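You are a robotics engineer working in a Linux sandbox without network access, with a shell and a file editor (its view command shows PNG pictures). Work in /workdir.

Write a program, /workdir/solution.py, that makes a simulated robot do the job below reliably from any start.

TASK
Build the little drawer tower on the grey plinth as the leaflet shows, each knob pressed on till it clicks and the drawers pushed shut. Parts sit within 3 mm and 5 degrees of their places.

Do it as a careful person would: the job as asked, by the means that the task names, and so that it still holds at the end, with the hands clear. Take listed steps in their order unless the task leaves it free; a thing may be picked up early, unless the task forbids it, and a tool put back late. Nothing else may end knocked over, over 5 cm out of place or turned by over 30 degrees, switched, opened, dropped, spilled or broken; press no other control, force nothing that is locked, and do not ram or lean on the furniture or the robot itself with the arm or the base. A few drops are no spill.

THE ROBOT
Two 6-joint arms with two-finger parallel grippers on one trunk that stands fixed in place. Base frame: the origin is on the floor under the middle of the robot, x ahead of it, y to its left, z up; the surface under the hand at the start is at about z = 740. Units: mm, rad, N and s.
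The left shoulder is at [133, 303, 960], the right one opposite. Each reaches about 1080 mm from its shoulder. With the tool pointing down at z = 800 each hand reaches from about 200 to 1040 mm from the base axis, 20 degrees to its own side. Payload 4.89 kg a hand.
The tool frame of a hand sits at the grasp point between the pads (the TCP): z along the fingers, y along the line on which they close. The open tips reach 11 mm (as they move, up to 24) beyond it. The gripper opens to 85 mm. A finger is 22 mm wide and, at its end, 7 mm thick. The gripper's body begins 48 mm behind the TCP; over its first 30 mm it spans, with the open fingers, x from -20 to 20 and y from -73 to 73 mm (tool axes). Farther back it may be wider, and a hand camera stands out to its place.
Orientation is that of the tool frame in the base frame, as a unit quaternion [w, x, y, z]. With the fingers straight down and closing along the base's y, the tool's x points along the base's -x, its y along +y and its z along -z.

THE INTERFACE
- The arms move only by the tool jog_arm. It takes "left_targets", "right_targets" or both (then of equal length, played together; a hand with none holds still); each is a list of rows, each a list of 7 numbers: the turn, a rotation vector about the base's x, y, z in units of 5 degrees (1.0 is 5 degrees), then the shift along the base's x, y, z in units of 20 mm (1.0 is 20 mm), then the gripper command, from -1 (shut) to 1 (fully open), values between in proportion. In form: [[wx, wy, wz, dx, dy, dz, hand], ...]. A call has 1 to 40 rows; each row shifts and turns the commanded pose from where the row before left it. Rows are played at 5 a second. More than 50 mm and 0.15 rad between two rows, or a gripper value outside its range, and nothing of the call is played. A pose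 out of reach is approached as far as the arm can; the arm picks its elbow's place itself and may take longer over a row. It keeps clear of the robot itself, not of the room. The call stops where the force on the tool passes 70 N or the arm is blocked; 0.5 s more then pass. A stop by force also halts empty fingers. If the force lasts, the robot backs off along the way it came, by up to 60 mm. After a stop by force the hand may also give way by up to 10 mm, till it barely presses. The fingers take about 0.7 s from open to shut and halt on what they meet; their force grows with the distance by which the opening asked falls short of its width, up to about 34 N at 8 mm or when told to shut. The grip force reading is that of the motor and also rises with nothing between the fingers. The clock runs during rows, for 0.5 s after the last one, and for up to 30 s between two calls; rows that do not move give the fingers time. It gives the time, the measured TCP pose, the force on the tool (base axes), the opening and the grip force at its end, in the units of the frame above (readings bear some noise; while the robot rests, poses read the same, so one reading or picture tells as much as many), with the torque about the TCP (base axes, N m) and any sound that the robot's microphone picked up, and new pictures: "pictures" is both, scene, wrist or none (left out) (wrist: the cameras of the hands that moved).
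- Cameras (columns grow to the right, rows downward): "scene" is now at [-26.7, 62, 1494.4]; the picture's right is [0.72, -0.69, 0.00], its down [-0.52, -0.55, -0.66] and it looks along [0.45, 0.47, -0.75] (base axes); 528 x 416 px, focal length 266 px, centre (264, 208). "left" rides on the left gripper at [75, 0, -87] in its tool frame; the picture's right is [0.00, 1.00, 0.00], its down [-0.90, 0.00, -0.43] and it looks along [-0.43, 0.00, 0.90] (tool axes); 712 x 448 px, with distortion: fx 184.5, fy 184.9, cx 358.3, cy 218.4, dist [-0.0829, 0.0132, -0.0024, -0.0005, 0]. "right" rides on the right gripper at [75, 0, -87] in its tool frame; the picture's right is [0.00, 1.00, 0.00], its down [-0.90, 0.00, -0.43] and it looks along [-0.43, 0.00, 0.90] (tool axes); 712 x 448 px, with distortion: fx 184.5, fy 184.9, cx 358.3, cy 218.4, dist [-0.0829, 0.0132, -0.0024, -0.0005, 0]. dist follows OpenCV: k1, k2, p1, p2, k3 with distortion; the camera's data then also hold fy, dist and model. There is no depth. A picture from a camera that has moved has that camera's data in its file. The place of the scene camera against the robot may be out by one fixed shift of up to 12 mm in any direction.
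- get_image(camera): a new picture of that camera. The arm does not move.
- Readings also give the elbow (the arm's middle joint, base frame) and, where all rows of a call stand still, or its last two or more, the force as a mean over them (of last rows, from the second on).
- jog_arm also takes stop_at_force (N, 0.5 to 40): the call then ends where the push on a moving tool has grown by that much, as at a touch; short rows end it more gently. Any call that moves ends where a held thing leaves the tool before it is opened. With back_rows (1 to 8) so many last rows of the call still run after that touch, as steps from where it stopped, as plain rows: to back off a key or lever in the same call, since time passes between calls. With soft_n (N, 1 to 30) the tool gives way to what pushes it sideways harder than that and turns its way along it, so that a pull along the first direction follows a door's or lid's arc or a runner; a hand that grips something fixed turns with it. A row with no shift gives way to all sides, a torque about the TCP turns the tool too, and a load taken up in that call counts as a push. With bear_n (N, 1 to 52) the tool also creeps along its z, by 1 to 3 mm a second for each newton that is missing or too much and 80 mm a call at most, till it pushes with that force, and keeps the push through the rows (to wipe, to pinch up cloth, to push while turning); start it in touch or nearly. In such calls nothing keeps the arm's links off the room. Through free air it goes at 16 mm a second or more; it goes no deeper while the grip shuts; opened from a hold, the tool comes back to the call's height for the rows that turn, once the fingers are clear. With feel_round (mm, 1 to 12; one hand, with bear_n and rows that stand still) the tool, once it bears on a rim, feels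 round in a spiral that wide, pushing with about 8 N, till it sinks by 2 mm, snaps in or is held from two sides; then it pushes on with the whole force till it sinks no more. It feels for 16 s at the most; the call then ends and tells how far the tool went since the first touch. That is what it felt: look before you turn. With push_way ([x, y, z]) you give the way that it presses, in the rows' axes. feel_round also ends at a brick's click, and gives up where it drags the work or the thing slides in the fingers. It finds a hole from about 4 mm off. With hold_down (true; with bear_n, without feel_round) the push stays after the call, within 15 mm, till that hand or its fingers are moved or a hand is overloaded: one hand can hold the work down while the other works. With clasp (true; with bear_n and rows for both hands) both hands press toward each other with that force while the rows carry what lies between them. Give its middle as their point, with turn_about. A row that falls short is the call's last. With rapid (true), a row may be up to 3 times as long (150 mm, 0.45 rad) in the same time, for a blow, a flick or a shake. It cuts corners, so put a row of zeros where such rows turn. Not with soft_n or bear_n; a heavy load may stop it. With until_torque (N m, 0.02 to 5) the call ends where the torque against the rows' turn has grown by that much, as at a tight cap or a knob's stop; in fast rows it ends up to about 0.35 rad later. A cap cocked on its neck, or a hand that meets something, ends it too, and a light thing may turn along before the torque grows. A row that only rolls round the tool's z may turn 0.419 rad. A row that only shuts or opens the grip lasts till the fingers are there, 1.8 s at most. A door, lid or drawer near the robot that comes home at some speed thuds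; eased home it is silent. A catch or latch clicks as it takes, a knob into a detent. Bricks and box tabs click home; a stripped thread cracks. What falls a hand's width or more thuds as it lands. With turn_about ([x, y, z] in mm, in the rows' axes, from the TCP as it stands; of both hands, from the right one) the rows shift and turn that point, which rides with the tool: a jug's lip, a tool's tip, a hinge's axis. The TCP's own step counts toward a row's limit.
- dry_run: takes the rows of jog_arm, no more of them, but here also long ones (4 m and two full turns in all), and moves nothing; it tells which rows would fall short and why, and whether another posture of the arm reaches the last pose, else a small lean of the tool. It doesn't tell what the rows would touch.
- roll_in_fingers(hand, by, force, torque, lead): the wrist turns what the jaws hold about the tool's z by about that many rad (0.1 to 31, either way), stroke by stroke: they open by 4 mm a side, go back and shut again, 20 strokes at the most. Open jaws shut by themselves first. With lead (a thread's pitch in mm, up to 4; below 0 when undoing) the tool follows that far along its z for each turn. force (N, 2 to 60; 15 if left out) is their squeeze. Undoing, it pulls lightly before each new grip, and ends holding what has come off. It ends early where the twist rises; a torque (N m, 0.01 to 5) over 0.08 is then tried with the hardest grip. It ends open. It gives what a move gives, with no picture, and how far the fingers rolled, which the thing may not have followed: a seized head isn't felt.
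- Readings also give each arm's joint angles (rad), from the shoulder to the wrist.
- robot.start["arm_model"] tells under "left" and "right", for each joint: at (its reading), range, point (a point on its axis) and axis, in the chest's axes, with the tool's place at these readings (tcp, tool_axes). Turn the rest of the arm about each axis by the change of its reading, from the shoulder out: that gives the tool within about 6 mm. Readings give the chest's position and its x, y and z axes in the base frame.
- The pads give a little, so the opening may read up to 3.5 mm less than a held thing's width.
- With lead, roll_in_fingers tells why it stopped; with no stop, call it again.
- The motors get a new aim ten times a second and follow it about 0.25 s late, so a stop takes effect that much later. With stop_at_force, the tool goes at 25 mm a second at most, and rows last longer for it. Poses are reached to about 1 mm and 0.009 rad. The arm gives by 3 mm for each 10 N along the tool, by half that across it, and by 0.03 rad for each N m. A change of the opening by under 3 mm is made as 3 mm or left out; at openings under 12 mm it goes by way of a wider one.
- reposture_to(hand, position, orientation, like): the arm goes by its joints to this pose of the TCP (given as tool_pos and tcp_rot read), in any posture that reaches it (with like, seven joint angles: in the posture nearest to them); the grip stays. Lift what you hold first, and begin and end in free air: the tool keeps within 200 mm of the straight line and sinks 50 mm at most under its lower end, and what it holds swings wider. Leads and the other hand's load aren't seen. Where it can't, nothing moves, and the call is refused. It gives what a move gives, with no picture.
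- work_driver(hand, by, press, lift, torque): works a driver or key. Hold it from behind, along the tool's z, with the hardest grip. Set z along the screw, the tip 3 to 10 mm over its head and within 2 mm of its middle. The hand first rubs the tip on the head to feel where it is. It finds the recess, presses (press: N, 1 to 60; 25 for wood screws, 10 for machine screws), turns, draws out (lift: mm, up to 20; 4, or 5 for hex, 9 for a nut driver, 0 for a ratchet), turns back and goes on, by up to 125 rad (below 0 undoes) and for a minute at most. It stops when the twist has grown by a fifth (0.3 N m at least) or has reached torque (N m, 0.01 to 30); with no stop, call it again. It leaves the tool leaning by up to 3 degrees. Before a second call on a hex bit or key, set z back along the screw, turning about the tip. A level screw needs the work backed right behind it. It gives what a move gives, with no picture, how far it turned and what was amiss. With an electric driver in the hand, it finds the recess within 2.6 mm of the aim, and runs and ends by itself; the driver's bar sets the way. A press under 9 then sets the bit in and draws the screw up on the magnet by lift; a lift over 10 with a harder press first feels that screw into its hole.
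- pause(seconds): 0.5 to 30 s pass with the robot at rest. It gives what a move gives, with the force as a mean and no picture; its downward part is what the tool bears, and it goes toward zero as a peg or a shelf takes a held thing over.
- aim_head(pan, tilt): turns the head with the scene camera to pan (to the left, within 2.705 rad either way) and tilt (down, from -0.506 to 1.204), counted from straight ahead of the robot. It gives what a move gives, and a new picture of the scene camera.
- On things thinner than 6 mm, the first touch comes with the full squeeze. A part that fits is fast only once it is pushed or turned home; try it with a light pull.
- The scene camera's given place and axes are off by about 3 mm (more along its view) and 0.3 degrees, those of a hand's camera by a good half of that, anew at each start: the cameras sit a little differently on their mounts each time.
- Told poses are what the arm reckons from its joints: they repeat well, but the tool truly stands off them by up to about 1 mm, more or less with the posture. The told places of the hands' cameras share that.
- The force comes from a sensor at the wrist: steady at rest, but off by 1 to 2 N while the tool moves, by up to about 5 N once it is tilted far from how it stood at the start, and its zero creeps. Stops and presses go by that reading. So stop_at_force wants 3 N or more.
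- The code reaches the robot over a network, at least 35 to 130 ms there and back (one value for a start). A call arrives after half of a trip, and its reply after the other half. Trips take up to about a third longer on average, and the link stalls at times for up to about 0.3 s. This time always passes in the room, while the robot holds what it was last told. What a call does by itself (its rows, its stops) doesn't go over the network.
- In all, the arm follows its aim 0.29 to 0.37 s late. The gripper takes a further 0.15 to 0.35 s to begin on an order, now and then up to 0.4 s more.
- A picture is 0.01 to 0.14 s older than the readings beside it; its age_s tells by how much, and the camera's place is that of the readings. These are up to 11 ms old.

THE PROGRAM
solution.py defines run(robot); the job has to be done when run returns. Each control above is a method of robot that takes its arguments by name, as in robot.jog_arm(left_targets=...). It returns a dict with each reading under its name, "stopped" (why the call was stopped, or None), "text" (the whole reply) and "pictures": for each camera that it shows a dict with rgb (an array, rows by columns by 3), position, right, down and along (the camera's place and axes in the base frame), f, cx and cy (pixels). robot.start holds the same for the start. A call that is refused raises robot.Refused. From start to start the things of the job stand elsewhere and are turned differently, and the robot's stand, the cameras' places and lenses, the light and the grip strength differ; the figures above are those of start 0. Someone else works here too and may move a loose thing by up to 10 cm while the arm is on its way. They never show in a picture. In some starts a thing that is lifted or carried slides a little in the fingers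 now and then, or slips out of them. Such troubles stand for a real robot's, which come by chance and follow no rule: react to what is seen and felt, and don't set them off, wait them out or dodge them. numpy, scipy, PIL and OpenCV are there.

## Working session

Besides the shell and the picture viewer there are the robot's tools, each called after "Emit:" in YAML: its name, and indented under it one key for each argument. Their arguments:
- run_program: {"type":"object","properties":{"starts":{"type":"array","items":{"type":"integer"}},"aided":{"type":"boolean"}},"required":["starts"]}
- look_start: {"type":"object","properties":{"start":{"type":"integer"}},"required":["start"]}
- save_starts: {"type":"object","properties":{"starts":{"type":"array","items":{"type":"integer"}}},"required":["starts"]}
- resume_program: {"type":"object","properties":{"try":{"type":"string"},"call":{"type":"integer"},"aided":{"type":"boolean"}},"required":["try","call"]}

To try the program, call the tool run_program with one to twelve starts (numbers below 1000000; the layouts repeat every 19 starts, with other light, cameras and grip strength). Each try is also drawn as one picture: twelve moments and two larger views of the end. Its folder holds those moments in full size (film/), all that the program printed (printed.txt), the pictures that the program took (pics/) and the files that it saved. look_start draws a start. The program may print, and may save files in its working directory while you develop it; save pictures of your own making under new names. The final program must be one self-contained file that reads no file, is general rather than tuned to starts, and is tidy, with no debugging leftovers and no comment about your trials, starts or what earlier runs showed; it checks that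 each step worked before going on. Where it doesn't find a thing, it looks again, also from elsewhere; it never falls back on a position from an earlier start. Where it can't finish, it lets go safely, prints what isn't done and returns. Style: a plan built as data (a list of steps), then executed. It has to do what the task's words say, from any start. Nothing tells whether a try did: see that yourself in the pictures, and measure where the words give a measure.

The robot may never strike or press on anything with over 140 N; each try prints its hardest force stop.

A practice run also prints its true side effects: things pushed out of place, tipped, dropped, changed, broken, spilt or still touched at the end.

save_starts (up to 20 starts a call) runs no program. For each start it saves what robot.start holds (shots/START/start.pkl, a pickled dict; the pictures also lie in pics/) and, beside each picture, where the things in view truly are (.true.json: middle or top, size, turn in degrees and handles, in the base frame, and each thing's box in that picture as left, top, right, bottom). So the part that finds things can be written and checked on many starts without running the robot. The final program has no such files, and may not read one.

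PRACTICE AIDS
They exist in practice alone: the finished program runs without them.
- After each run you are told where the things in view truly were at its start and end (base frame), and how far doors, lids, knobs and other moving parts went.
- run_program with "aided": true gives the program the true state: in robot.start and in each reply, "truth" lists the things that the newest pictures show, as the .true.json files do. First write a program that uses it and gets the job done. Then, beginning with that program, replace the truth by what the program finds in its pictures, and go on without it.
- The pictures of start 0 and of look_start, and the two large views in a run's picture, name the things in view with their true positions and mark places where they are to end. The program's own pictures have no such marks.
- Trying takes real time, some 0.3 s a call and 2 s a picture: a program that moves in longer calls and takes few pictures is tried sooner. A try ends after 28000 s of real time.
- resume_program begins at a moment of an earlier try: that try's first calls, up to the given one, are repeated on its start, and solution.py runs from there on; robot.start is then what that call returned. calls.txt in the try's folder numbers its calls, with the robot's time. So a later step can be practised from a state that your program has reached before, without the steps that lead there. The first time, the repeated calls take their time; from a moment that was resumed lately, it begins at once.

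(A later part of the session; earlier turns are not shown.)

```bash
cd /workdir; cat src/d_vision.py src/e_finding.py
```

```text
# ---------------------------------------------------------------- seeing

Fit = namedtuple('Fit', 'pose support seen spread')   # support: share of the visible edges that the pictures show

SIGHT = 750.0                                         # a camera tells little of what lies further off


def camera_pose(picture):
    return aim(picture['along'], np.array(picture['right']), picture['position'])


class View:
    """A hand camera's picture with its geometry; lens is the camera's pose in the tool's axes."""

    def __init__(self, picture, tool, lens, opening):
        self.picture, self.camera = picture, tool @ lens
        self.eye, self.tool, self.opening = self.camera[:3, 3], tool, opening
        self.focal = np.array([picture['f'], picture.get('fy', picture['f'])])
        self.centre = np.array([picture['cx'], picture['cy']]) - 0.5
        self.distortion = picture.get('dist', [0.0] * 5)
        self.pads, self.load = pads(opening), []

    def rgb(self):
        return np.ascontiguousarray(self.picture['rgb'], np.float32)

    def hsv(self):
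        return cv2.cvtColor(cv2.GaussianBlur(self.rgb, (0, 0), 0.8), cv2.COLOR_RGB2HSV)

    def project(self, points):
        """Pixels of points; those behind the camera land far outside the picture."""
        local = (points - self.eye) @ self.camera[:3, :3]
        depth = np.maximum(local[..., 2], 1e-3 * np.linalg.norm(local, axis=-1) + 1e-6)
        x, y = np.clip(local[..., 0] / depth, -4, 4), np.clip(local[..., 1] / depth, -4, 4)
        k1, k2, p1, p2, k3 = self.distortion
        r2 = x * x + y * y
        scale = 1 + r2 * (k1 + r2 * (k2 + r2 * k3))
        return np.stack([x * scale + 2 * p1 * x * y + p2 * (r2 + 2 * x * x),
                         y * scale + p1 * (r2 + 2 * y * y) + 2 * p2 * x * y], -1) * self.focal + self.centre

    def frames(self, pixels):
        return np.all((pixels > 4) & (pixels < np.array(self.picture['rgb'].shape[1::-1]) - 5), -1)

    def behind_hand(self, points):
        to_tool = inverse(self.tool)
        eye, local = carry(to_tool, self.eye[None])[0], carry(to_tool, points)
        balls = np.array([b for b in hand_balls(self.opening)[1] if b[0] < 40])
        rays, offsets = local - eye, balls[:, :3] - eye
        nearest = unit(rays) @ offsets.T
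        hit = (np.sum(offsets ** 2, -1) - nearest ** 2 < (balls[:, 3] + 1) ** 2) & (nearest > 0)
        hidden = (hit & (nearest < np.linalg.norm(rays, axis=-1)[..., None] + 10)).any(-1)
        return hidden | self.pads.hides(eye, local, 1.2)

    def in_sight(self, points, others):
        clear = self.frames(self.project(points)) & ~self.behind_hand(points)
        for other, where in [*others, *self.load]:
            back = inverse(where)
            clear[clear] = ~other.hides(carry(back, self.eye[None])[0], carry(back, points[clear]), -0.4)
        return clear

    def sample(self, pixels, image=None, method=cv2.INTER_LINEAR):
        image = self.rgb if image is None else image
        grid = pixels.reshape(len(pixels), -1, 2).astype(np.float32)
        values = cv2.remap(image, grid, None, method, borderMode=cv2.BORDER_REPLICATE)
        return values.reshape(pixels.shape[:-1] + image.shape[2:])

    def rays(self, pixels):
        lens = np.array([[self.focal[0], 0, self.centre[0]], [0, self.focal[1], self.centre[1]], [0, 0, 1]])
        flat = cv2.undistortPointsIter(pixels[:, None], lens, np.array(self.distortion, float), None, None,
                                       (cv2.TERM_CRITERIA_COUNT, 25, 0))[:, 0]
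        return unit(np.column_stack([flat, np.ones(len(flat))]) @ self.camera[:3, :3].T)

    def edgels(self):
        """Rays through the picture's edge pixels, and rays one pixel further along each edge."""
        level = 600 * np.log(cv2.GaussianBlur(self.rgb, (0, 0), 0.7) + 35)
        gx, gy = (cv2.Sobel(level, cv2.CV_32F, *order) for order in ((1, 0), (0, 1)))
        rows, columns = np.nonzero(cv2.Canny(gx.astype(np.int16), gy.astype(np.int16), 90, 170, L2gradient=True))
        xx, xy, yy = (cv2.blur(g.sum(-1), (3, 3))[rows, columns] for g in (gx * gx, gx * gy, gy * gy))
        along = heading(np.degrees(0.5 * np.arctan2(2 * xy, xx - yy)) + 90)[:, :2]
        pixels = np.column_stack([columns, rows]).astype(float)
        rays = self.rays(pixels)
        free = ~self.behind_hand(self.eye + 400 * rays)
        return rays[free], self.rays(pixels + along)[free]

    def edgels_on(self, height):
        """Where the edge pixels would lie on a level plane, and their directions there in degrees."""
        rays, further = self.edgels
        near = (height - self.eye[2]) * rays[:, 2] > (height - self.eye[2]) ** 2 / SIGHT
        a, b = (self.eye[:2] + r[near, :2] * (height - self.eye[2]) / r[near, 2:] for r in (rays, further))
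        return a, np.degrees(np.arctan2(*(b - a).T[::-1]))

    def edges(self, shape, T, others):
        """The shape's edge points in the base frame, their directions, which are in sight and which are grooves."""
        points, along, _, shows = shape.seen_from(carry(inverse(T), self.eye[None])[0])
        points, along = carry(T, points), along @ T[:3, :3].T
        if shape is not self.pads:
            shows[shows] = self.in_sight(points[shows], others)
        rows = shows.sum(1) >= 3
        return points[rows], along[rows], shows[rows], shape.groove[rows]


def steps_near(view, points, along, shows, groove, pivot, doubt):
    """For each edge piece: how its pixel moves with the pose, and the steps in the picture that lie near it."""
    pixels = view.project(points)
    rates = np.stack([view.project(points + 0.1 * axis) - pixels for axis in (X, Y, Z)], -1) / 0.1
    tangent = np.einsum('cpij,cpj->cpi', rates, along)
    normal = unit(tangent) @ [[0, -1], [1, 0]]
    gain = np.einsum('cpi,cpij->cpj', normal, rates)
    share = (shows / shows.sum(1, keepdims=True))[..., None]
    motion = np.sum(np.concatenate([gain, np.cross(points - pivot, gain)], -1) * share, 1)
    reach = np.clip(2.5 * np.linalg.norm(motion @ doubt, axis=1) + 2, 3, 16)
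    offsets = np.arange(-2 * math.ceil(reach.max()) - 2, 2 * math.ceil(reach.max()) + 3) / 2
    strips = view.sample(pixels[:, :, None] + normal[:, :, None] * offsets[:, None], method=cv2.INTER_CUBIC)
    profile = np.sum(strips * share[..., None], 1)
    slope = np.linalg.norm(profile[:, 2:] - profile[:, :-2], axis=-1)
    before, here, after = slope[:, :-2], slope[:, 1:-1], slope[:, 2:]
    places = offsets[2:-2] + 0.25 * (before - after) / np.minimum(before - 2 * here + after, -1e-6)
    contrast = here / (np.linalg.norm(profile[:, 2:-2], axis=-1) + 60)
    strength = contrast ** 2 / (contrast ** 2 + 0.025 ** 2) * (0.7 + 0.3 * np.minimum(contrast / 0.15, 1))
    strength *= (here > before) & (here >= after) & (np.abs(offsets[2:-2]) <= reach[:, None])
    best = np.argsort(-strength, 1)[:, :6]
    length = np.linalg.norm(pixels[:, -1] - pixels[:, 0], axis=-1) * shows.mean(1)
    return (motion, np.take_along_axis(places, best, 1), np.take_along_axis(strength, best, 1),
            np.minimum(length / 8, 1) * np.where(groove, 0.5, 1))


def fit(shape, guess, views, mm, degrees, others=(), axes=np.eye(3), rounds=3):
    """The pose near the guess at which the shape's edges meet those in the views.

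    mm and degrees tell how far off the guess may be along and about each of the axes; others may hide the shape.
    """
    doubt = np.kron(np.eye(2), axes) * np.concatenate([np.broadcast_to(mm, 3), np.radians(np.broadcast_to(degrees, 3))])
    centre = carry(guess, shape.middle[None])[0]
    state, T, wide = np.zeros(6), guess, True
    for _ in range(rounds):
        pivot = carry(T, shape.middle[None])[0]
        sights = [(view, *view.edges(shape, T, others)) for view in views]
        found = [steps_near(*sight, pivot, doubt * (1 if wide else 0.15)) for sight in sights if len(sight[1])]
        if not found:
            return Fit(guess, 0.0, 0.0, np.full(3, np.inf))
        motion, places, strength, weight = map(np.concatenate, zip(*found))
        motion = motion @ doubt
        trials = state + np.random.default_rng(0).normal(size=(60 if wide else 1, 6)) * wide
        trials[0] = state
        for blur in (2.5, 2.0, 1.5, 1.1, 0.8, 0.6, 0.5) if wide else (0.8, 0.6, 0.5, 0.45):
            misses = places - ((trials - state) @ motion.T)[..., None]
            pull = strength * np.exp(-0.5 * (misses / blur) ** 2)
            pull *= weight[:, None] / (pull.sum(-1, keepdims=True) + 0.25) / blur ** 2
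            stiffness = np.einsum('tc,ci,cj->tij', pull.sum(-1), motion, motion, optimize=True) + np.eye(6)
            force = np.sum(pull * misses, -1) @ motion - trials
            trials = trials + np.linalg.solve(stiffness, force[..., None])[..., 0]
        misses = places - ((trials - state) @ motion.T)[..., None]
        matched = np.max(strength * np.exp(-0.5 * (misses / 0.6) ** 2), -1) @ weight
        best = np.argmax(matched - 0.25 * np.sum(trials ** 2, 1))
        wide = wide and np.abs(motion @ (trials[best] - state)).max() > 5
        state = trials[best]
        change = doubt @ state
        T = pose(Rotation.from_rotvec(change[3:]).as_matrix(), centre + change[:3]) @ shift(-centre) @ guess
    spread = np.sqrt(np.diag(doubt @ np.linalg.inv(stiffness[best]) @ doubt.T))[:3]
    return Fit(T, matched[best] / weight.sum(), weight.sum(), spread)


def judge(shape, T, views, others):
    """Support and amount of the edges seen at a pose, allowing each view its own small error."""
    fits = [fit(shape, T, [view], 0.8, 0.3, others, rounds=1) for view in views]
    seen = sum(f.seen for f in fits)
    return sum(f.support * f.seen for f in fits) / max(seen, 1e-6), seen


def tint(hue):
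    """Tells how much each pixel looks like plastic of this hue."""
    def likeness(view):
        off = np.abs((view.hsv[..., 0] - hue + 180) % 360 - 180)
        return np.clip((32 - off) / 8, 0, 1) * np.clip((view.hsv[..., 1] - 0.1) / 0.1, 0, 1)
    return likeness


def grey(view):
    """Tells how much each pixel looks grey or white under the room's light."""
    return np.clip((0.36 - view.hsv[..., 1]) / 0.1, 0, 1)


def coverage(shape, T, views, likeness, others):
    """How much of what shows of the shape has the right colour."""
    inner = shape.middle + 0.8 * shape.half * (np.indices((5, 5, 5)).reshape(3, -1).T / 2 - 1)
    values = [0.5]
    for view in views:
        spots = carry(T, inner[shape.hides(carry(inverse(T), view.eye[None])[0], inner, 2.0)])
        spots = spots[view.in_sight(spots, others)]
        if len(spots):
            values += list(view.sample(view.project(spots), likeness(view)).ravel())
    return float(np.mean(values))


def likely_places(shape, rest, likeness, views, region, turns, count):
    """Poses in the region (lowest and highest x, y) at which the shape's upper edges and colour show in the views.

    rest is the shape's pose when it lies around the origin; it is tried at the headings in turns.
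    """
    points, along, out, shows = shape.seen_from(carry(inverse(rest), 5000 * Z[None])[0])
    points, along, out = carry(rest, points[:, 2]), along[:, 2] @ rest[:3, :3].T, out[:, 2] @ rest[:3, :3].T
    upper = out[:, 2] > (-0.3 if shape in (KNOB, LEAFLET) else 0.3)
    keep = shows[:, 2] & ~shape.groove & upper & (points[:, 2] < points[:, 2].min() + 125)
    points, angles = points[keep], np.degrees(np.arctan2(along[keep, 1], along[keep, 0]))
    slanted = np.abs(along[keep, 2]) > 0.45
    inner = 0.7 * points[::3] + 0.3 * (points.max(0) + points.min(0)) / 2
    cell = float(np.clip(shape.half.max() / 18, 1.5, 5))
    border = int(np.linalg.norm(points[:, :2], axis=1).max() / cell) + 2
    corner = np.asarray(region[0], float) - border * cell
    size = ((region[1] - np.asarray(region[0])) / cell).astype(int) + 1
    grid = corner + cell * np.moveaxis(np.indices(size + 2 * border), 0, -1)

    @functools.cache
    def evidence(level):
        """On a level plane: twelve maps of edges by direction, one of any edges, and one of the colour."""
        height = DESK_HEIGHT + TRAY_FLOOR / 2 + cell * level
        votes, watchers = np.zeros((14,) + grid.shape[:2], np.float32), 0.3
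        plane = np.dstack([grid, np.full(grid.shape[:2], height)])
        for view in views:
            pixels, distance = view.project(plane), np.linalg.norm(plane - view.eye, axis=-1)
            free = cv2.resize(np.float32(~view.behind_hand(plane[::4, ::4])), distance.shape[::-1])
            weight = view.frames(pixels) * (distance < SIGHT) * free * np.float32(np.minimum(300 / distance, 1) ** 2)
            spots, directions = view.edgels_on(height)
            index = np.round((spots - corner) / cell).astype(int)
            within = np.all((index >= 0) & (index < grid.shape[:2]), 1)
            marks = np.zeros((13,) + grid.shape[:2], np.float32)
            for nudge in (-8, 8):
                marks[np.round((directions[within] + nudge) / 15).astype(int) % 12, *index[within].T] = 1
            marks[12] = marks.max(0)
            for layer, mark in zip(votes, marks):
                layer += weight * (0.3 * mark + 0.7 * cv2.dilate(mark, np.ones((3, 3), np.uint8)))
            votes[13] += weight * view.sample(pixels, likeness(view))
            watchers = watchers + weight
        return votes / watchers

    def gather(spots, layers, yaw):
        cells = np.round(carry(turn(Z, yaw), spots) / cell).astype(int) + (border, border, 0)
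        return sum(evidence(k)[layer, i:i + size[0], j:j + size[1]] for (i, j, k), layer in zip(cells, layers))

    scores = np.array([gather(points, np.where(slanted, 12, np.round((angles + yaw) / 15).astype(int) % 12), yaw)
                       * (0.2 * len(inner) + gather(inner, [13] * len(inner), yaw)) for yaw in turns])
    places = []
    while len(places) < count and scores.max() > 0:
        k, i, j = np.unravel_index(scores.argmax(), scores.shape)
        places.append(shift([*grid[i + border, j + border], DESK_HEIGHT + TRAY_FLOOR / 2]) @ turn(Z, turns[k]) @ rest)
        alike, near = np.abs((turns - turns[k] + 180) % 360 - 180) < 25, int(max(5, 0.3 * shape.half.max() / cell))
        scores[alike, max(i - near, 0):i + near + 1, max(j - near, 0):j + near + 1] = 0
    return places


# ---------------------------------------------------------------- finding the things

Kind = namedtuple('Kind', 'shape likeness period doubtful rests lookalikes')


def kind(shape, likeness, period, doubtful, rests=(np.eye(4),), lookalikes=()):
    """period: the turn about its z after which it is the same; rests: how it can lie, the usual way first."""
    corners = [carry(R, shape.corners) for R in rests]
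    rests = [shift(-np.append(c[:, :2].mean(0), c[:, 2].min())) @ R for c, R in zip(corners, rests)]
    return Kind(shape, likeness, period, doubtful, rests, lookalikes)


BOX_RESTS = [turn(X, 0), turn(X, -90), turn(Y, 90), turn(Y, -90), turn(X, 180)]
KINDS = {
    'frame tray': kind(tray(310, 310), grey, 90, 0.3),
    'drawer tray': kind(tray(220, 270), grey, 180, 0.3),
    'leaflet': kind(LEAFLET, grey, 360, 0.55),
    'plinth': kind(PLINTH, grey, 180, 0.38, lookalikes=(90,)),
    'frame': kind(FRAME, grey, 360, 0.36, BOX_RESTS, (90, 180, 270)),
    'top': kind(TOP, grey, 180, 0.33, BOX_RESTS[::4], (90,)),
    'knob': kind(KNOB, grey, 0, 0.42, [turn(X, 0), turn(X, 90), turn(X, 180)]),
    **{f'{colour} drawer': kind(DRAWER, tint(hue), 360, 0.3, [BOX_RESTS[1], BOX_RESTS[0]] + BOX_RESTS[2:])
       for colour, hue in (('pink', 350), ('teal', 165), ('purple', 275))},
}


def kind_of(name):
    return KINDS[name.rstrip(' 0123456789')]


def shape_of(name):
    return kind_of(name).shape


def centre_of(shape, T):
    return carry(T, shape.middle[None])[..., 0, :]


def neighbours(shape, T, things):
    """Those of the things (shape, pose) that stand near enough to hide some of this one."""
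    reach = shape.half.max() + 120
    return [(other, where) for other, where in things if other.half.max() < 100 or other is LEAFLET
            if np.linalg.norm(centre_of(other, where) - centre_of(shape, T)) < other.half.max() + reach]


def overlap(shape, T, other, where):
    """Whether two things would be in one another; what lies on a tray is not."""
    if other.half[2] < 6 < shape.half[2] and shape is not PLINTH or shape.half[2] < 6 < other.half[2]:
        return False
    inner = shape.middle + 0.75 * shape.half * (np.indices((5, 5, 5)).reshape(3, -1).T / 2 - 1)
    local = carry(inverse(where) @ T, inner)
    return np.any(local[:, 2] < 1.7 * (local[:, 1] + 96), where=np.all(np.abs(local[:, :2]) < (210, 96), 1)) \
        if other is LEAFLET else np.all(np.abs(local - other.middle) < other.half, 1).any()


def best_views(shape, T, views, others, count=4):
    """The views that show most of the shape, near ones first."""
    def worth(view):
        points = carry(T, shape.corners)
        return view.in_sight(points, others).sum() / np.linalg.norm(points.mean(0) - view.eye) ** 2
    return sorted(views, key=worth, reverse=True)[:count]


def hollowness(T, views, others):
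    """Above zero where the drawer's side that should be open looks darker than its closed one."""
    spots = np.array(list(itertools.product((-30, -10, 10, 30), (12, 22, 32, 42), (0,))), float)
    front = carry(T, spots[:, [0, 2, 1]] * (1, 1, 0.7))
    votes = 0.0
    for view, (sign, height) in itertools.product(views, ((1, DRAWER_HEIGHT), (-1, 0))):
        side = carry(T, spots + height * Z)
        facing = sign * unit(view.eye - side.mean(0)) @ T[:3, 2]
        side, top = side[view.in_sight(side, others)], front[view.in_sight(front, others)]
        if facing > 0.15 and len(side) > 3 and len(top) > 3:
            ratio = np.divide(*(np.median(view.sample(view.project(p), view.hsv[..., 2])) for p in (side, top)))
            nearness = (250 / np.linalg.norm(view.eye - side.mean(0))) ** 2
            votes += sign * np.clip(0.45 - ratio, -0.2, 0.2) * min(facing, 0.5) * len(side) * nearness
    return votes


def inspect(sort, guess, views, things):
    """Fits a thing near a rough guess. Returns how well the pictures bear it out, and its pose."""
    shape = sort.shape
    others = neighbours(shape, guess, things)
    views = best_views(shape, guess, views, others)
    loose = np.clip(shape.half.max() / 12, 2.5, 8)
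    T = fit(shape, guess, views, (loose, loose, 2.5), (1.5, 1.5, 3), others).pose
    support, seen = judge(shape, T, views, others)
    enough = min(shape.half.max() / 3, 15)
    return support * seen / (seen + enough) * min(1.0, coverage(shape, T, views, sort.likeness, others) / 0.8), T


def right_way_round(sort, T, views, things):
    """The pose, or that of its lookalikes which the pictures bear out best."""
    shape = sort.shape
    if shape is DRAWER and T[2, 1] < -0.9 and hollowness(T, views, neighbours(shape, T, things)) < 0:
        return T @ shift(shape.middle) @ turn(Y, 180) @ shift(-shape.middle)
    if not sort.lookalikes or T[2, 2] < 0.9:
        return T
    return max((inspect(sort, T @ turn(Z, angle), views, things) for angle in (0, *sort.lookalikes)), key=first)[1]


def first(pair):
    return pair[0]


def recognise(names, views, centre, radius, things, fallen=False):
    """Poses of the named things around a centre, among known things (shape, pose). Those not seen are left out."""
    offers, region = [], np.add.outer([-radius, radius], centre[:2])
    for label, sort in KINDS.items():
        number = sum(kind_of(name) is sort for name in names)
        for rest in sort.rests[:None if fallen else 1] if number else ():
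            step = np.clip(330 // sort.shape.half.max(), 3, 30)
            turns = np.arange(0, sort.period or (360 if abs(rest[2, 2]) < 0.5 else 1), step)
            guesses = likely_places(sort.shape, rest, sort.likeness, views, region, turns, 20 + 10 * number)
            guesses = [T for T in guesses if not any(overlap(sort.shape, T, *thing) for thing in things)]
            offers += [(*inspect(sort, T, views, things), sort) for T in guesses[:6 + 6 * number]]
    found = {}

    def besides(name):
        return things + [(shape_of(other), T) for other, T in found.items() if other != name]

    for score, T, sort in sorted(offers, key=first, reverse=True):
        free = [name for name in names if kind_of(name) is sort and name not in found]
        if free and score > sort.doubtful and not any(overlap(sort.shape, T, *thing) for thing in besides(None)):
            found[free[0]] = T
            log('   found', free[0], round(score, 2), centre_of(sort.shape, T).round())  #DBG
    return {name: right_way_round(kind_of(name), T, views, besides(name)) for name, T in found.items()}
```

```bash
cd /workdir; cat src/f_room.py src/g_plan.py
```

```text
# ---------------------------------------------------------------- room to move

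LOWEST = np.array([-2.2, -0.55, 0.2, -1.05, 0.55, -3.0])          # joint angles that keep the arm off itself
HIGHEST = np.array([2.2, 1.5, 2.72, 4.6, 2.5, 3.0])
LEVERS = np.array([650.0, 650.0, 500.0, 300.0, 270.0, 130.0])     # about how far a joint moves the hand for each rad
LINKS = [(0, 1, 62, 3), (1, 2, 70, 2), (2, 3, 50, 7), (3, 4, 58, 3), (4, 5, 58, 3)]     # corners, radius, balls
AMPLE, SAFE = 40.0, 14.0                                          # room that counts as plenty; room kept on the way


def capsule(a, b, radius):
    length = np.linalg.norm(b - a)
    return Solid(aim(b - a + 1e-6, np.array([0.6, 0.5, 0.4]), (a + b) / 2), radius + length / 2 * Z, radius)


def arm_solids(side, q, opening):
    T, corners = posture(side, q)
    hand = [capsule(*carry(T, np.array(ends, float)), radius) for ends, radius in (
        ([(0, 0, -HAND), (0, 0, -100)], 45), ([(0, 0, -95), LENS], 28), ([(0, -45, -65), (0, 45, -65)], 28),
        *(([(0, s * (opening / 2 + 15), -35), (0, s * (opening / 2 + 4), 12)], 18) for s in (-1, 1)))]
    return hand + [capsule(corners[i], corners[j], radius + 10) for i, j, radius, _ in LINKS]


@functools.cache
def walls_of(shape):
    """The shape as plain solids."""
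    if not shape.hollow:
        return shape.solids
    outer, inner = ([s.pose[:3, 3] - s.half, s.pose[:3, 3] + s.half] for s in (shape.solids[0], shape.hollow))
    walls = [block(*[(outer[end][k], inner[end][k]) if k == axis else (outer[0][k], outer[1][k]) for k in range(3)])
             for axis in range(3) for end in (0, 1) if abs(outer[end][axis] - inner[end][axis]) > 0.5]
    return walls + shape.solids[1:]


@functools.cache
def skin(shape):
    """Points all over the box around the shape."""
    grid = np.array(list(itertools.product(*(np.linspace(-1, 1, 2 + int(h / 12)) for h in shape.half))))
    return shape.middle + shape.half * grid[np.abs(grid).max(1) > 0.99]


class Obstacles:
    def __init__(self, solids):
        poses, half, self.rounding = (np.array(column, np.float32) for column in zip(*solids))
        self.axes, self.centres = poses[:, :3, :3], poses[:, :3, 3]
        self.span = np.einsum('mij,mj->mi', np.abs(self.axes), half)
        self.core = np.maximum(half - self.rounding[:, None], 0)

    def gaps(self, points, radii=0.0):
        """The room between each ball and the nearest obstacle, at most AMPLE."""
        flat = points.reshape(-1, 3).astype(np.float32)
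        radii = np.broadcast_to(np.float32(radii), points.shape[:-1]).ravel()
        i, j = np.nonzero(flat[:, 2, None] - radii[:, None] < self.centres[:, 2] + self.span[:, 2] + AMPLE)
        for k in range(3):
            near = np.abs(flat[i, k] - self.centres[j, k]) < self.span[j, k] + radii[i] + AMPLE
            i, j = i[near], j[near]
        beyond = np.abs(np.einsum('ni,nij->nj', flat[i] - self.centres[j], self.axes[j])) - self.core[j]
        distance = np.linalg.norm(np.maximum(beyond, 0), axis=1) + np.minimum(beyond.max(1), 0)
        gaps = np.full(len(flat), AMPLE, np.float32)
        np.minimum.at(gaps, i, distance - self.rounding[j] - radii[i])
        return gaps.reshape(points.shape[:-1])


def ease(side, q):
    """How far postures are from the joints' limits and from touching the arm itself, roughly in rad."""
    T, corners = posture(side, np.nan_to_num(q))
    hand = carry(T, np.array([(0, 0, 0), (0, 0, -100), LENS]))

    def distance(a, b):
        a, along = a[..., None, :], (b - a)[..., None, :]
        s = np.clip(np.sum((hand - a) * along, -1) / np.sum(along ** 2, -1), 0, 1)
        return np.linalg.norm(hand - a - s[..., None] * along, axis=-1)

    base = MOUNT * MIRROR[side]
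    own = np.concatenate([distance(corners[..., 0, :], corners[..., 1, :]) - (220, 160, 160),
                          distance(base - 250 * Z, base + 60 * Z) - (260, 200, 200),
                          distance(corners[..., 2, :], corners[..., 3, :]) - (150, 135, 120)], -1)
    limits = np.concatenate([q - LOWEST, HIGHEST - q, 3.3 - q[..., 1:2] - q[..., 2:3], own / 100], -1)
    return np.nan_to_num(limits.min(-1), nan=-1.0)


def room(side, q, opening, obstacles):
    """The room around each ball of the fingers, and around each of the rest of the hand and the arm."""
    T, corners = posture(side, q)
    fingers, rest = hand_balls(opening)
    arm = [corners[..., i, :] * (1 - s) + corners[..., j, :] * s
           for i, j, _, count in LINKS for s in np.arange(1, count + 1) / count]
    points = np.concatenate([carry(T, fingers[:, :3]), carry(T, rest[:, :3]), np.stack(arm, -2)], -2)
    radii = np.concatenate([fingers[:, 3], rest[:, 3] + 1, [r + 10 for *_, r, count in LINKS for _ in range(count)]])
    gaps = obstacles.gaps(points, radii)
    return gaps[..., :len(fingers)], gaps[..., len(fingers):]


def strain(side, paths, opening, obstacles):
    """A cost for each short path of tool poses: low with room and easy joints, infinite where it cannot be gone."""
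    q = joints_for(side, paths)
    slack = ease(side, q).min(-1)
    good = (slack > 0) & (np.abs(np.diff(q, axis=-2)).max((-1, -2), initial=0) < 1.2)
    cost = np.full(good.shape, np.inf)
    if good.any():
        fingers, rest = (gaps.min(1) for gaps in room(side, q[good], opening, obstacles))
        tight = 0.5 * np.sum(np.exp(-np.abs(rest) / 7) - math.exp(-AMPLE / 7), 1) + 2 * np.exp(-slack[good] / 0.1)
        cost[good] = np.where((fingers.min(1) > -1) & (rest.min(1) > 0), tight, np.inf)
    return cost


def route(side, start, end, opening, obstacles, load=None):
    """Postures to pass between two postures, or None. load: points of what the hand holds, in the tool's axes."""
    def gap(q):
        least = np.hstack(room(side, q, opening, obstacles)).min(1)
        if load is not None:
            least = np.minimum(least, obstacles.gaps(carry(posture(side, q)[0], load)).min(-1))
        return least

    def length(a, b):
        return np.linalg.norm((a - b) * LEVERS, axis=-1)

    ends = np.array([start, end])
    gaps, slack = gap(ends), min(ease(side, ends).min(), 0.02) - 0.02

    def free(q):
        needed = np.minimum(np.min(gaps - 1.5 + 0.08 * length(q[:, None], ends), 1), SAFE)
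        return (gap(q) >= needed) & (ease(side, q) >= slack)

    def passable(a, b):
        return free(np.linspace(a, b, 3 + int(length(a, b) / 22))).all()

    if passable(start, end):
        return [start, end]
    rng = np.random.default_rng(0)
    for count, spread in ((80, 60.0), (300, 160.0)):
        share = np.clip(rng.uniform(-0.4, 1.4, (count, 1)), 0, 1)
        q = start + share * (end - start) + rng.normal(size=(count, 6)) * spread * rng.random((count, 1)) / LEVERS
        q = joints_for(side, shift(rng.uniform(0, 150 + spread, (count, 1)) * Z) @ posture(side, q)[0])
        q = q[np.isfinite(q).all(1)]
        nodes = np.vstack([ends, q[free(q)]])
        lengths, known = length(nodes[:, None], nodes) + 80, set()
        for _ in range(count * 3):
            before = dijkstra(lengths, indices=1, return_predecessors=True)[1]
            path = [0]
            while path[-1] not in (1, -9999):
                path.append(before[path[-1]])
            if path[-1] != 1:
                break
            for i, j in set(zip(path, path[1:])) - known:
                if not passable(nodes[i], nodes[j]):
                    lengths[i, j] = lengths[j, i] = np.inf
                    break
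                known.add((i, j))
            else:
                return list(nodes[path])
    return None


# ---------------------------------------------------------------- grips and strokes

Grips = namedtuple('Grips', 'poses costs opening width')       # tool poses in a part's axes
Way = namedtuple('Way', 'cost side grips grip origin goal')    # with the part's pose as it is taken and as it is left
Step = namedtuple('Step', 'action part level')

SIDES, OTHER = ('left', 'right'), {'left': 'right', 'right': 'left'}
BACK, LIFT = shift([-70 * Z, -35 * Z, 0 * Z]), shift(70 * Z)
PAD, PINCH, STRADDLE = 11.0, 24.0, 36.0               # half a finger's width; openings around a wall and a knob
SHUT, PROUD = -55.7, 50.0                             # y of a shut drawer's front; how far it stands out when let go
TILTS = (0, 15, -15, 30, -30, 40, -40, 50, -50, 58, -58)


def clear_grips(shape, poses, costs, opening, width):
    balls = np.vstack(hand_balls(opening))
    gaps = Obstacles(walls_of(shape)).gaps(carry(np.array(poses)[:, None] @ BACK, balls[:, :3]), balls[:, 3])
    clear = gaps.min((1, 2)) > -0.5
    return Grips(np.array(poses)[clear], np.array(costs)[clear], opening, width)


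def reaching(rim, down, along, tilt, flip, depth, width=0.0):
    """The tool with its fingertips this deep beyond a point on a rim, tilted along the rim."""
    cos, sin, _ = heading(tilt)
    return aim(along * sin + down * cos, flip * along, rim + (depth - PAD * abs(sin)) * down) @ shift(-fingertip(width) * Z)


def rim_grips(shape, offsets, depths, tilts=TILTS, walls=slice(4)):
    """Pinches on the walls of an open box."""
    poses, costs = [], []
    for wall in (w for w in walls_of(shape)[walls] if w.half[2] > 2):
        along = Y if wall.half[0] < 2 else X
        for offset, depth, tilt, flip in itertools.product(offsets, depths, tilts, (-1, 1)):
            poses.append(reaching(wall.pose[:3, 3] + offset * along + wall.half[2] * Z, -Z, along, tilt, flip, depth))
            costs.append(0.3 * (tilt / 45) ** 2 + 0.3 * (offset / 35) ** 2 + (depths[0] - depth) / 25)
    return clear_grips(shape, poses, costs, PINCH, 2 * walls_of(shape)[0].half[0])


def corner_grips():
    """Grips across a drawer's height at its front corners."""
    choices = list(itertools.product((-39, 39), TILTS[:7], (-1, 1)))
    poses = [reaching(np.array([x, 0, DRAWER_HEIGHT / 2]), Y, X, tilt, flip, 24, DRAWER_HEIGHT) for x, tilt, flip in choices]
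    return clear_grips(DRAWER, poses, [0.4 * (tilt / 45) ** 2 for _, tilt, _ in choices], 58.0, DRAWER_HEIGHT)


def pointings(choices, opening, width):
    """The tool at an angle to the z axis, the foremost corner of its fingertips at a place: (angle, place, cost)."""
    poses, costs = [], []
    for (angle, place, cost), flip in itertools.product(choices, (1, -1)):
        T = turn(Y, -angle) @ aim(-Z, flip * X)
        poses.append(shift(place - carry(T, np.array([[-flip * PAD * (angle > 0), 0, fingertip(width)]]))[0]) @ T)
        costs.append(cost + 1.0 * (flip < 0 < width))
    return Grips(np.array(poses), np.array(costs), opening, width)


GRIPS = {                                             # those with which a part can be built in
    FRAME: rim_grips(FRAME, (0, -25, 25), (24,)),
    TOP: rim_grips(TOP, (0, -30, 30), (11.5,)),
    DRAWER: rim_grips(DRAWER, (-18,), (25, 18), (30, 38, 45), slice(2)),
    KNOB: pointings([(45, (0, 0, 2.5), 0), (30, (-2.7, 0, 2.5), 0.3), (60, (2.7, 0, 2.5), 0.3), (60, (-2, 0, 2.5), 1)],
                    STRADDLE, 21.0),
}
SPARE_GRIPS = {DRAWER: [corner_grips(), rim_grips(DRAWER, (0, -20, 20), (24,))]}
PUSHES = pointings([(45, (0, 0, 0), 0), (30, (0, 0, 0), 0.1), (55, (0, 0, 0), 0.1)], STRADDLE, STRADDLE)
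HOLDS = pointings([(angle, (-x, 0, 13), (angle / 55) ** 2 + x / 50) for angle in (0, 20, 40, 55) for x in (0, 20)], 0, 0)
STROKES = {                                           # a part's way to its seat, in the seat's axes
    FRAME: shift([30 * Z, 0 * Z]),
    TOP: shift([30 * Z, 0 * Z]),
    DRAWER: shift([(0, -DRAWER_LENGTH - 22, 1.3), (0, -90, 1.3), (0, -PROUD, 1.3)]),
    KNOB: shift([30 * Z, 0 * Z]),
}


def seat(shape, level):
    """Where a part belongs, in the tower's axes."""
    floor = PLINTH_HEIGHT + STOREY * level
    if shape is KNOB:
        return aim(-Y, -Z, (0, SHUT, floor + FLOOR + DRAWER_HEIGHT / 2))
    return shift((0, SHUT, floor + FLOOR) if shape is DRAWER else (0, 0, floor))


def alike(name, T):
    """All the poses that are the same as T for this thing."""
    return T @ turn(Z, np.arange(0, 360, kind_of(name).period or 22.5))


def fitting(side, frames, stroke, grips, obstacles, after=np.eye(4)):
    """The cost of each grip in each of the frames, along the stroke and back out."""
    tools = frames[:, None, None] @ stroke @ grips.poses[:, None]
    return strain(side, np.concatenate([after @ tools, tools[:, :, -1:] @ BACK[::-1]], 2), grips.opening, obstacles)


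def some(grips, which):
    return grips._replace(poses=grips.poses[which], costs=grips.costs[which])


# ---------------------------------------------------------------- what is known of the desk

TRAYS = ['frame tray', 'drawer tray']


class World:
    """The poses of the loose things, and the tower with the parts that are built into it."""

    def __init__(self):
        self.loose, self.built, self.tower, self.parked = {}, {}, np.eye(4), {}
        self.bounds = [block((-600, 2000), (-1500, 1800), (0, DESK_HEIGHT)), rod(-60, 0, (700, 1650), 130)]

    def copy(self):
        other = World()
        other.__dict__.update(self.__dict__, loose=dict(self.loose), built=dict(self.built))
        return other

    def things(self, without=()):
        poses = {**self.loose, **{name: self.tower @ T for name, T in self.built.items()}}
        return [(shape_of(name), T) for name, T in poses.items() if name not in without]

    def solids(self, without=()):
        solids = [s for shape, T in self.things(without) for s in moved(walls_of(shape), T)]
        if 'leaflet' in self.loose:
            board = LEAFLET.solids[0]
            solids += moved([board._replace(half=board.half + 6), block((-215, 215), (50, 105), (0, 265))],
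                            self.loose['leaflet'])
        return solids + self.bounds

    def obstacles(self, side, without=(), other=None):
        """What one arm must keep clear of; other: the other arm as solids, if it is not parked."""
        return Obstacles(self.solids(without) + (other or arm_solids(OTHER[side], self.parked[OTHER[side]], FULL_OPENING)))

    def footprint(self, names):
        return np.vstack([carry(self.loose[name], shape_of(name).corners) for name in names])

    def fence(self):
        """Bounds the room a little beyond the outermost things on the sides away from the robot; picks parking places."""
        trays, spread = self.footprint(TRAYS), self.footprint(TRAYS + ['leaflet'])
        for quarter in range(4):
            T = turn(Z, bearing(self.loose['frame tray'][:3, 0]) + 90 * quarter)
            edge, bases = (spread @ T[:3, 0]).max(), max(MOUNT * MIRROR[side] @ T[:3, 0] for side in SIDES)
            wall = max((trays @ T[:3, 0]).max() + 190, edge + 20, bases + 340)
            if edge > bases:
                self.bounds = self.bounds + moved([block((edge + 15, 3000), (-3000, 3000), (0, DESK_HEIGHT + 115)),
                                                   block((wall, 3000), (-3000, 3000), (0, 3000))], T)
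        for side in SIDES:
            out = heading(np.arange(70, -30, -10)) * MIRROR[side]
            T = aim(-Z + 0 * out, -out, MOUNT * MIRROR[side] + 400 * out + 180 * Z)
            costs = strain(side, T[:, None], FULL_OPENING, Obstacles(self.solids())) + 0.02 * np.arange(len(T))
            self.parked[side] = joints_for(side, T[costs.argmin()])

    def floor_under(self, points):
        """The height of the desk or tray under each point."""
        heights = np.full(points.shape[:-1], DESK_HEIGHT)
        for name in set(TRAYS) & set(self.loose):
            local = carry(inverse(self.loose[name]), points)
            heights[np.all(np.abs(local[..., :2]) < shape_of(name).half[:2], -1)] += TRAY_FLOOR
        return heights

    def settled(self, name, T):
        """The pose put level on the desk or a tray, if it is nearly so."""
        shape = shape_of(name)
        up = np.round(T[2, :3]) @ T[:3, :3].T
        level = pose(Rotation.from_rotvec(np.cross(up, Z)).as_matrix(), centre_of(shape, T))
        level = level @ shift(-centre_of(shape, T)) @ T
        corners = carry(level, shape.corners)
        floors = self.floor_under(corners)
        sink = floors[0] - corners[:, 2].min()
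        return shift(sink * Z) @ level if up[2] > 0.998 and np.ptp(floors) == 0 and abs(sink) < 3.5 else T

    def free_for(self, name, poses, gap):
        """At which of the poses a part stands on the desk between the known things, this far from them."""
        points = carry(poses, skin(shape_of(name)))
        within = Delaunay(self.footprint(TRAYS + ['leaflet'])[:, :2]).find_simplex(points[..., :2]) >= 0
        points[..., 2] = np.maximum(points[..., 2], points[..., 2].min(-1, keepdims=True) + gap + 1)
        return within.all(-1) & (Obstacles(self.solids([name])).gaps(points).min(-1) > gap)

    def build(self, name, level):
        self.loose.pop(name, None)
        self.built[name] = seat(shape_of(name), level)

    def picks(self, name, side, grips):
        """For each grip, the cost of taking up a loose part with it, and the pose of the part to go by."""
        origins = alike(name, self.loose[name])
        costs = fitting(side, origins, np.eye(4)[None], grips, self.obstacles(side, [name]), LIFT)
        return costs.min(0) + grips.costs, origins[costs.argmin(0)]

    def placings(self, name, side, grips, goals, stroke):
        """The grips with which a part can go along the stroke to one of the goals, with their costs and goals."""
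        gaps = Obstacles(self.solids([name, *self.built])).gaps(carry(goals[:, None] @ stroke, skin(shape_of(name))))
        costs = np.full((len(goals), len(grips.poses)), np.inf)
        clear = gaps.min((1, 2)) > -2
        if clear.any() and costs.size:
            costs[clear] = fitting(side, goals[clear], stroke, grips, self.obstacles(side, [name]))
        good = np.isfinite(costs.min(0))
        return some(grips._replace(costs=grips.costs + costs.min(0)), good), goals[costs.argmin(0)[good]]

    def ways(self, name, goals, stroke, choice=None):
        """Ways to bring a loose part along the stroke to one of the goals, best first; choice: (side, grips) pairs."""
        ways = []
        for side, grips in choice or [(side, GRIPS[shape_of(name)]) for side in SIDES]:
            grips, ends = self.placings(name, side, grips, goals, stroke)
            if len(ends):
                costs, origins = self.picks(name, side, grips)
                ways += [Way(cost, side, grips, *rest) for cost, *rest in zip(costs, grips.poses, origins, ends)]
        return sorted((way for way in ways if way.cost < np.inf), key=lambda way: way.cost)

    def homing(self, step, site):
        """The goals and the stroke of a step. The first frame, once seated, slides the plinth to the site."""
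        shape = shape_of(step.part)
        if shape is FRAME and step.level == 0:
            ends = alike('plinth', self.tower)
            slide = between(ends[apart(ends, site)[1].argmin()], site, 20, 12)
            goal, clear = slide[0] @ seat(FRAME, 0), self.free_for('plinth', slide[1:], 2.0).all()
            return goal[None], np.vstack([STROKES[FRAME], inverse(goal) @ slide[:len(slide) * clear] @ seat(FRAME, 0)])
        goals = alike(step.part, self.tower @ seat(shape, step.level))
        return goals[goals[:, 2, 0] < -0.3] if shape is KNOB else goals, STROKES[shape]

    def nudge(self, side, frame, distance, grips, without=(), other=None):
        """The best way for an empty hand to come along the frame's z: its cost, and the tool's last pose in the frame."""
        rolls = turn(Z, np.arange(0, 360, 22.5))
        costs = grips.costs + fitting(side, frame @ rolls, shift([distance * Z, 0 * Z]), grips,
                                      self.obstacles(side, without, other))
        roll, grip = np.unravel_index(costs.argmin(), costs.shape)
        return costs[roll, grip], rolls[roll] @ grips.poses[grip]

    def push(self, side, step):
        return self.nudge(side, self.tower @ seat(KNOB, step.level), PROUD + 15, PUSHES,
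                          [step.part, *(n for n in self.built if shape_of(n) is KNOB)])

    def hold(self, side, tool):
        """How the other hand best holds the tower down while this one presses a knob on, ending at this pose."""
        q = joints_for(side, shift(np.outer([0, -60], self.tower[:3, 1])) @ tool)
        presser = [s for each in q if np.isfinite(each).all() for s in arm_solids(side, each, STRADDLE)]
        return self.nudge(OTHER[side], self.tower @ seat(TOP, 3), 30, HOLDS, other=presser)

    def with_hold(self, ways):
        """The best of the ways to press a knob on, counting the hold that goes with each."""
        best = [way for side in SIDES for way in [w for w in ways if w.side == side][:2]]
        best = [way._replace(cost=way.cost + self.hold(way.side, way.goal @ way.grip)[0]) for way in best]
        return sorted((way for way in best if way.cost < np.inf), key=lambda way: way.cost)

    def stopover(self, name, goals, stroke):
        """A way to set a part down elsewhere, so that it can be taken from there along the stroke; or None."""
        sort, now = kind_of(name), centre_of(shape_of(name), self.loose[name])
        spots = now * (1, 1, 0) + np.array(list(itertools.product(*[np.arange(-480, 481, 40)] * 2, [0])))
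        spots[:, 2] = self.floor_under(spots)
        spots = spots[Obstacles(self.solids([name])).gaps(spots + 25 * Z) > 15]
        poses = (shift(spots)[:, None] @ turn(Z, np.arange(0, 360, 20.0)) @ sort.rests[0]).reshape(-1, 4, 4)
        lane = block((-110, 110), (-330, 0), (0, 200))
        crowded = self.copy()
        crowded.bounds = self.bounds + moved([lane], self.tower)
        poses = poses[crowded.free_for(name, poses, 12.0)]
        costs = np.full(len(poses), np.inf)
        for side in SIDES:
            grips, _ = self.placings(name, side, GRIPS[sort.shape], goals, stroke)
            grips = some(grips, np.argsort(grips.costs)[:6])
            if len(grips.poses) and len(poses):
                onward = fitting(side, poses, np.eye(4)[None], grips, self.obstacles(side, [name]), LIFT) + grips.costs
                costs = np.minimum(costs, onward.min(1))
        costs += np.linalg.norm(poses[:, :3, 3] - now, axis=1) / 400
        choice = [(side, grips) for grips in [GRIPS[sort.shape]] + SPARE_GRIPS.get(sort.shape, []) for side in SIDES]
        choice = [(side, some(grips, np.isfinite(self.picks(name, side, grips)[0]))) for side, grips in choice]
        ways = []
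        for k in np.argsort(costs)[:min(np.isfinite(costs).sum(), 200)]:
            stroke = inverse(poses[k]) @ shift([40 * Z, 0 * Z]) @ poses[k]
            found = self.ways(name, alike(name, poses[k]), stroke, choice)
            ways += [way._replace(cost=way.cost + costs[k]) for way in found[:1]]
            if len(ways) == 10:
                break
        return min(ways, key=lambda way: way.cost, default=None)


# ---------------------------------------------------------------- the plan

FRAMES, KNOBS = ([f'{name} {n}' for n in (1, 2, 3)] for name in ('frame', 'knob'))
DRAWERS = ['pink drawer', 'teal drawer', 'purple drawer']     # from the bottom up, as the leaflet shows them


def make_plan(world):
    """The job as a list of steps in the leaflet's order. Of like parts, one that is in no other's way goes last."""
    def in_turn(names):
        def cost(order):
            rest, total = world.copy(), 0
            for name in order:
                total += min(5, *(rest.picks(name, side, GRIPS[shape_of(name)])[0].min() for side in SIDES))
                del rest.loose[name]
            return total
        return min(itertools.permutations(names), key=cost)

    plan = [Step('stack', name, level) for level, name in enumerate([*in_turn(FRAMES), 'top'])]
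    plan += [Step(action, name, DRAWERS.index(name)) for name in in_turn(DRAWERS) for action in ('slide in', 'push shut')]
    return plan + [Step('press on', name, level) for level, name in enumerate(KNOBS)]


def choose_site(world, plan):
    """The pose for the tower at which all steps go best, as near as may be to where the plinth lies."""
    stages, stage = [], world.copy()
    for step in plan:
        grips, choice, base = GRIPS[shape_of(step.part)], [], np.inf
        for side in SIDES if step.part in stage.loose else ():
            costs = stage.picks(step.part, side, grips)[0]
            choice.append((side, some(grips, np.argsort(costs)[:min(np.isfinite(costs).sum(), 24)])))
            base = min(base, costs.min())
        stages.append((step, stage.copy(), choice, base))
        stage.build(step.part, step.level)

    def cost_of(site, step, stage, choice, base):
        stage, grips = stage.copy(), GRIPS[shape_of(step.part)]
        stage.tower = stage.tower if step is plan[0] else site
        if step.action == 'push shut':
            return min(stage.push(side, step)[0] for side in SIDES)
        goals, stroke = stage.homing(step, site)
        if step is plan[0] and len(stroke) == len(STROKES[FRAME]):
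            return np.inf
        if base == np.inf:
            return min(stage.placings(step.part, side, grips, goals, stroke)[0].costs.min(initial=np.inf) for side in SIDES)
        ways = stage.ways(step.part, goals, stroke, choice)
        ways = stage.with_hold(ways) if step.action == 'press on' else ways
        return ways[0].cost - base if ways else np.inf

    offsets = np.array(list(itertools.product(*[np.arange(-240, 241, 40)] * 2, [0])))
    sites = (shift(offsets)[:, None] @ world.tower @ turn(Z, np.arange(0, 360, 12.0))).reshape(-1, 4, 4)
    mm, degrees = apart(sites, world.tower)
    degrees = np.minimum(degrees, 180 - degrees)
    moving = mm / 100 + degrees / 60 + 0.3 * (mm + degrees > 1) + 1.5 * ((mm > 45) | (degrees > 27))
    free = world.free_for('plinth', sites, 5.0) | (moving < 0.01)
    best, least = world.tower, np.inf
    for site, total in sorted(zip(sites[free], moving[free]), key=lambda pair: pair[1]):
        costs = []
        for entry in stages:
            if total + sum(costs) >= least or sum(costs) == np.inf:
                stages.insert(0, stages.pop(int(np.argmax(costs or [0]))))
                break
            costs.append(cost_of(site, *entry))
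        if len(costs) == len(stages) and total + sum(costs) < least:
            best, least = site, total + sum(costs)
    DBG.update(sites=free.sum(), least=least, parts=[(e[0].part, round(float(cost_of(best, *e)), 1)) for e in stages])  #DBG
    return best
FAILS, DBG = {}, {}  #DBG
```

```bash
cd /workdir; cat src/h_arm.py
```

```text
# ---------------------------------------------------------------- moving an arm

class Setback(Exception):
    """A step did not go as it should; it may be tried again."""


class Dropped(Setback):
    """A part has left the fingers."""

    def __init__(self, name, place):
        super().__init__(f'the {name} slipped out of the fingers')
        self.name, self.place = name, place


class Arm:
    """One arm with its gripper and camera. `pose` is as measured; `target` is where the last row aimed."""

    def __init__(self, robot, side):
        self.robot, self.side = robot, side
        self.part = self.grip = self.taken = None     # the part held; the tool's pose in its axes; the Way it was taken
        self.clicked = False                          # whether a click was heard since this was last cleared
        self.note(robot.start)
        self.target, self.opening = self.pose, self.width
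        self.picture = robot.start['pictures'][side]
        self.lens = inverse(self.pose) @ camera_pose(self.picture)
        view = self.view(self.pose)
        fingers = fit(view.pads, self.pose, [view], 2.5, 0.1, axes=self.pose[:3, :3])
        if fingers.support > 0.5:
            self.lens = inverse(fingers.pose) @ view.camera

    def note(self, reply):
        w, x, y, z = reply[f'{self.side}_tcp_rot']
        self.pose = pose(Rotation.from_quat([x, y, z, w]).as_matrix(), reply[f'{self.side}_tool_pos'])
        self.width = reply[f'{self.side}_gripper_width']
        self.force = np.array(reply[f'{self.side}_contact_force'])  #DBG
        self.clicked |= bool(re.search('^heard.*(snap|click)', reply.get('text', ''), re.MULTILINE))

    @property
    def joints(self):
        near = joints_for(self.side, shift(np.outer([0, -3, -10], unit(self.target[:3, 3]))) @ self.target)
        return near[np.isfinite(near).all(1).argmax()]

    @property
    def held(self):
        """The pose of the part in the hand."""
        return self.pose @ inverse(self.grip)

    def solids(self):
        solids = arm_solids(self.side, self.joints, self.width)
        return solids + (moved(walls_of(shape_of(self.part)), self.held) if self.part else [])

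    def play(self, poses, **options):
        """Goes through the poses, one in each row. Returns whether the arm went all the way."""
        poses = np.concatenate([self.target[None], poses])
        turns, shifts = twist(poses[:-1], poses[1:])
        hand = np.full(len(turns), min(2 * self.opening / FULL_OPENING - 1, 1))
        rows = np.column_stack([np.degrees(turns) / 5, shifts / 20, hand])
        for some_rows in np.array_split(rows, math.ceil(len(rows) / 40)):
            try:
                reply = self.robot.jog_arm(**{f'{self.side}_targets': some_rows.tolist()}, **options)
            except self.robot.Refused as refusal:
                self.target = self.pose
                raise Setback(f'a move was refused ({refusal})') from None
            self.note(reply)
            if reply['stopped']:
                break
        turn_off, shift_off = twist(poses[-1], self.pose)
        self.target = self.pose
        if not reply['stopped'] and np.linalg.norm(shift_off) < 1.5:      # half of a small miss is the joints' play
            self.target = pose(Rotation.from_rotvec(-turn_off / 2).as_matrix() @ self.pose[:3, :3],
                               self.pose[:3, 3] - shift_off / 2)
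        if self.part and self.width < 0.4 * self.taken.grips.width:
            name, self.part = self.part, None
            raise Dropped(name, centre_of(shape_of(name), self.held))
        return not reply['stopped']

    def rest(self, rows, **options):
        return self.play(np.array([self.target] * rows), **options)

    def shut_to(self, opening):
        self.opening = opening
        self.rest(5)

    def go(self, poses):
        """Goes through the poses and makes sure that the hand has come to the last one."""
        went = self.play(poses)
        if went and 2 < apart(self.pose, poses[-1])[0] < 25:
            went = self.play(between(self.target, poses[-1])[[-1, -1]])
        mm, degrees = apart(self.pose, poses[-1])
        if not went or mm > 4 or degrees > 2:
            raise Setback(f'the {self.side} hand did not arrive')

    def straight(self, *goals, step=25.0):
        legs = [between(a, b, step, 5.0)[1:] for a, b in zip([self.target, *goals], goals)]
        self.go(np.concatenate([rows for leg in legs for rows in (leg, leg[-1:])]))

    def follow(self, postures):
        legs = []
        for a, b in zip(postures, postures[1:]):
            fine = posture(self.side, np.linspace(a, b, 41))[0]
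            mm, degrees = apart(fine[:-1], fine[1:])
            leg = posture(self.side, np.linspace(a, b, 2 + int(40 * max(mm.max() / 40, degrees.max() / 7.5))))[0]
            legs += [leg[1:], leg[-1:], leg[-1:]]
        self.go(np.concatenate(legs))

    def feel(self, goal, newtons, step=4.0):
        """Goes straight toward the goal until it is there or meets this much force. Returns the way left."""
        self.play(between(self.target, goal, step)[1:], stop_at_force=newtons)
        return apart(self.pose, goal)[0]

    def view(self, tool):
        """The last picture with the geometry that it has when the tool is at this pose."""
        view = View(self.picture, tool, self.lens, self.width)
        view.load = [(shape_of(self.part), tool @ inverse(self.grip))] if self.part else []
        return view

    def look(self):
        self.picture = self.robot.get_image(camera=self.side)['pictures'][self.side]
        if self.part:
            self.gauge()
        return self.view(self.pose)

    def gauge(self):
        """Measures how the part lies in the fingers: much as it was taken, unless the picture shows that it slid."""
        shape, view = shape_of(self.part), View(self.picture, self.pose, self.lens, self.width)
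        guess = self.pose @ inverse(self.taken.grip)
        axes = aim(self.pose[:3, 1], centre_of(shape, guess) - view.eye)[:3, :3]
        shows = 0.05 if shape is KNOB else 1.0        # the picture tells neither a knob's distance nor its lean
        best, *others = (fit(shape, guess, [view], (mm * shows, mm, 0.08), (0.1, 0.1, degrees * shows), (), axes, rounds)
                         for mm, degrees, rounds in ((0.7, 0.2, 3), (4, 5, 4), (9, 14, 6)))
        for found in others:
            slide = np.abs(carry(found.pose, shape.corners) - carry(best.pose, shape.corners)).max()
            if found.support > best.support + (0.05 if slide > 2 else 0.12):
                log('   SLID', f'{best.support:.2f} {found.support:.2f}', show(inverse(self.pose) @ found.pose @ self.taken.grip))  #DBG
                best, self.taken = found, self.taken._replace(grip=inverse(found.pose) @ self.pose)
        log('   in hand', self.part, f'{best.support:.2f}', [round(float(f.support), 2) for f in others], round(best.seen), 'off', show(self.taken.grip @ inverse(self.pose) @ best.pose), 'w', self.width)  #DBG
        self.grip = inverse(best.pose) @ self.pose
```

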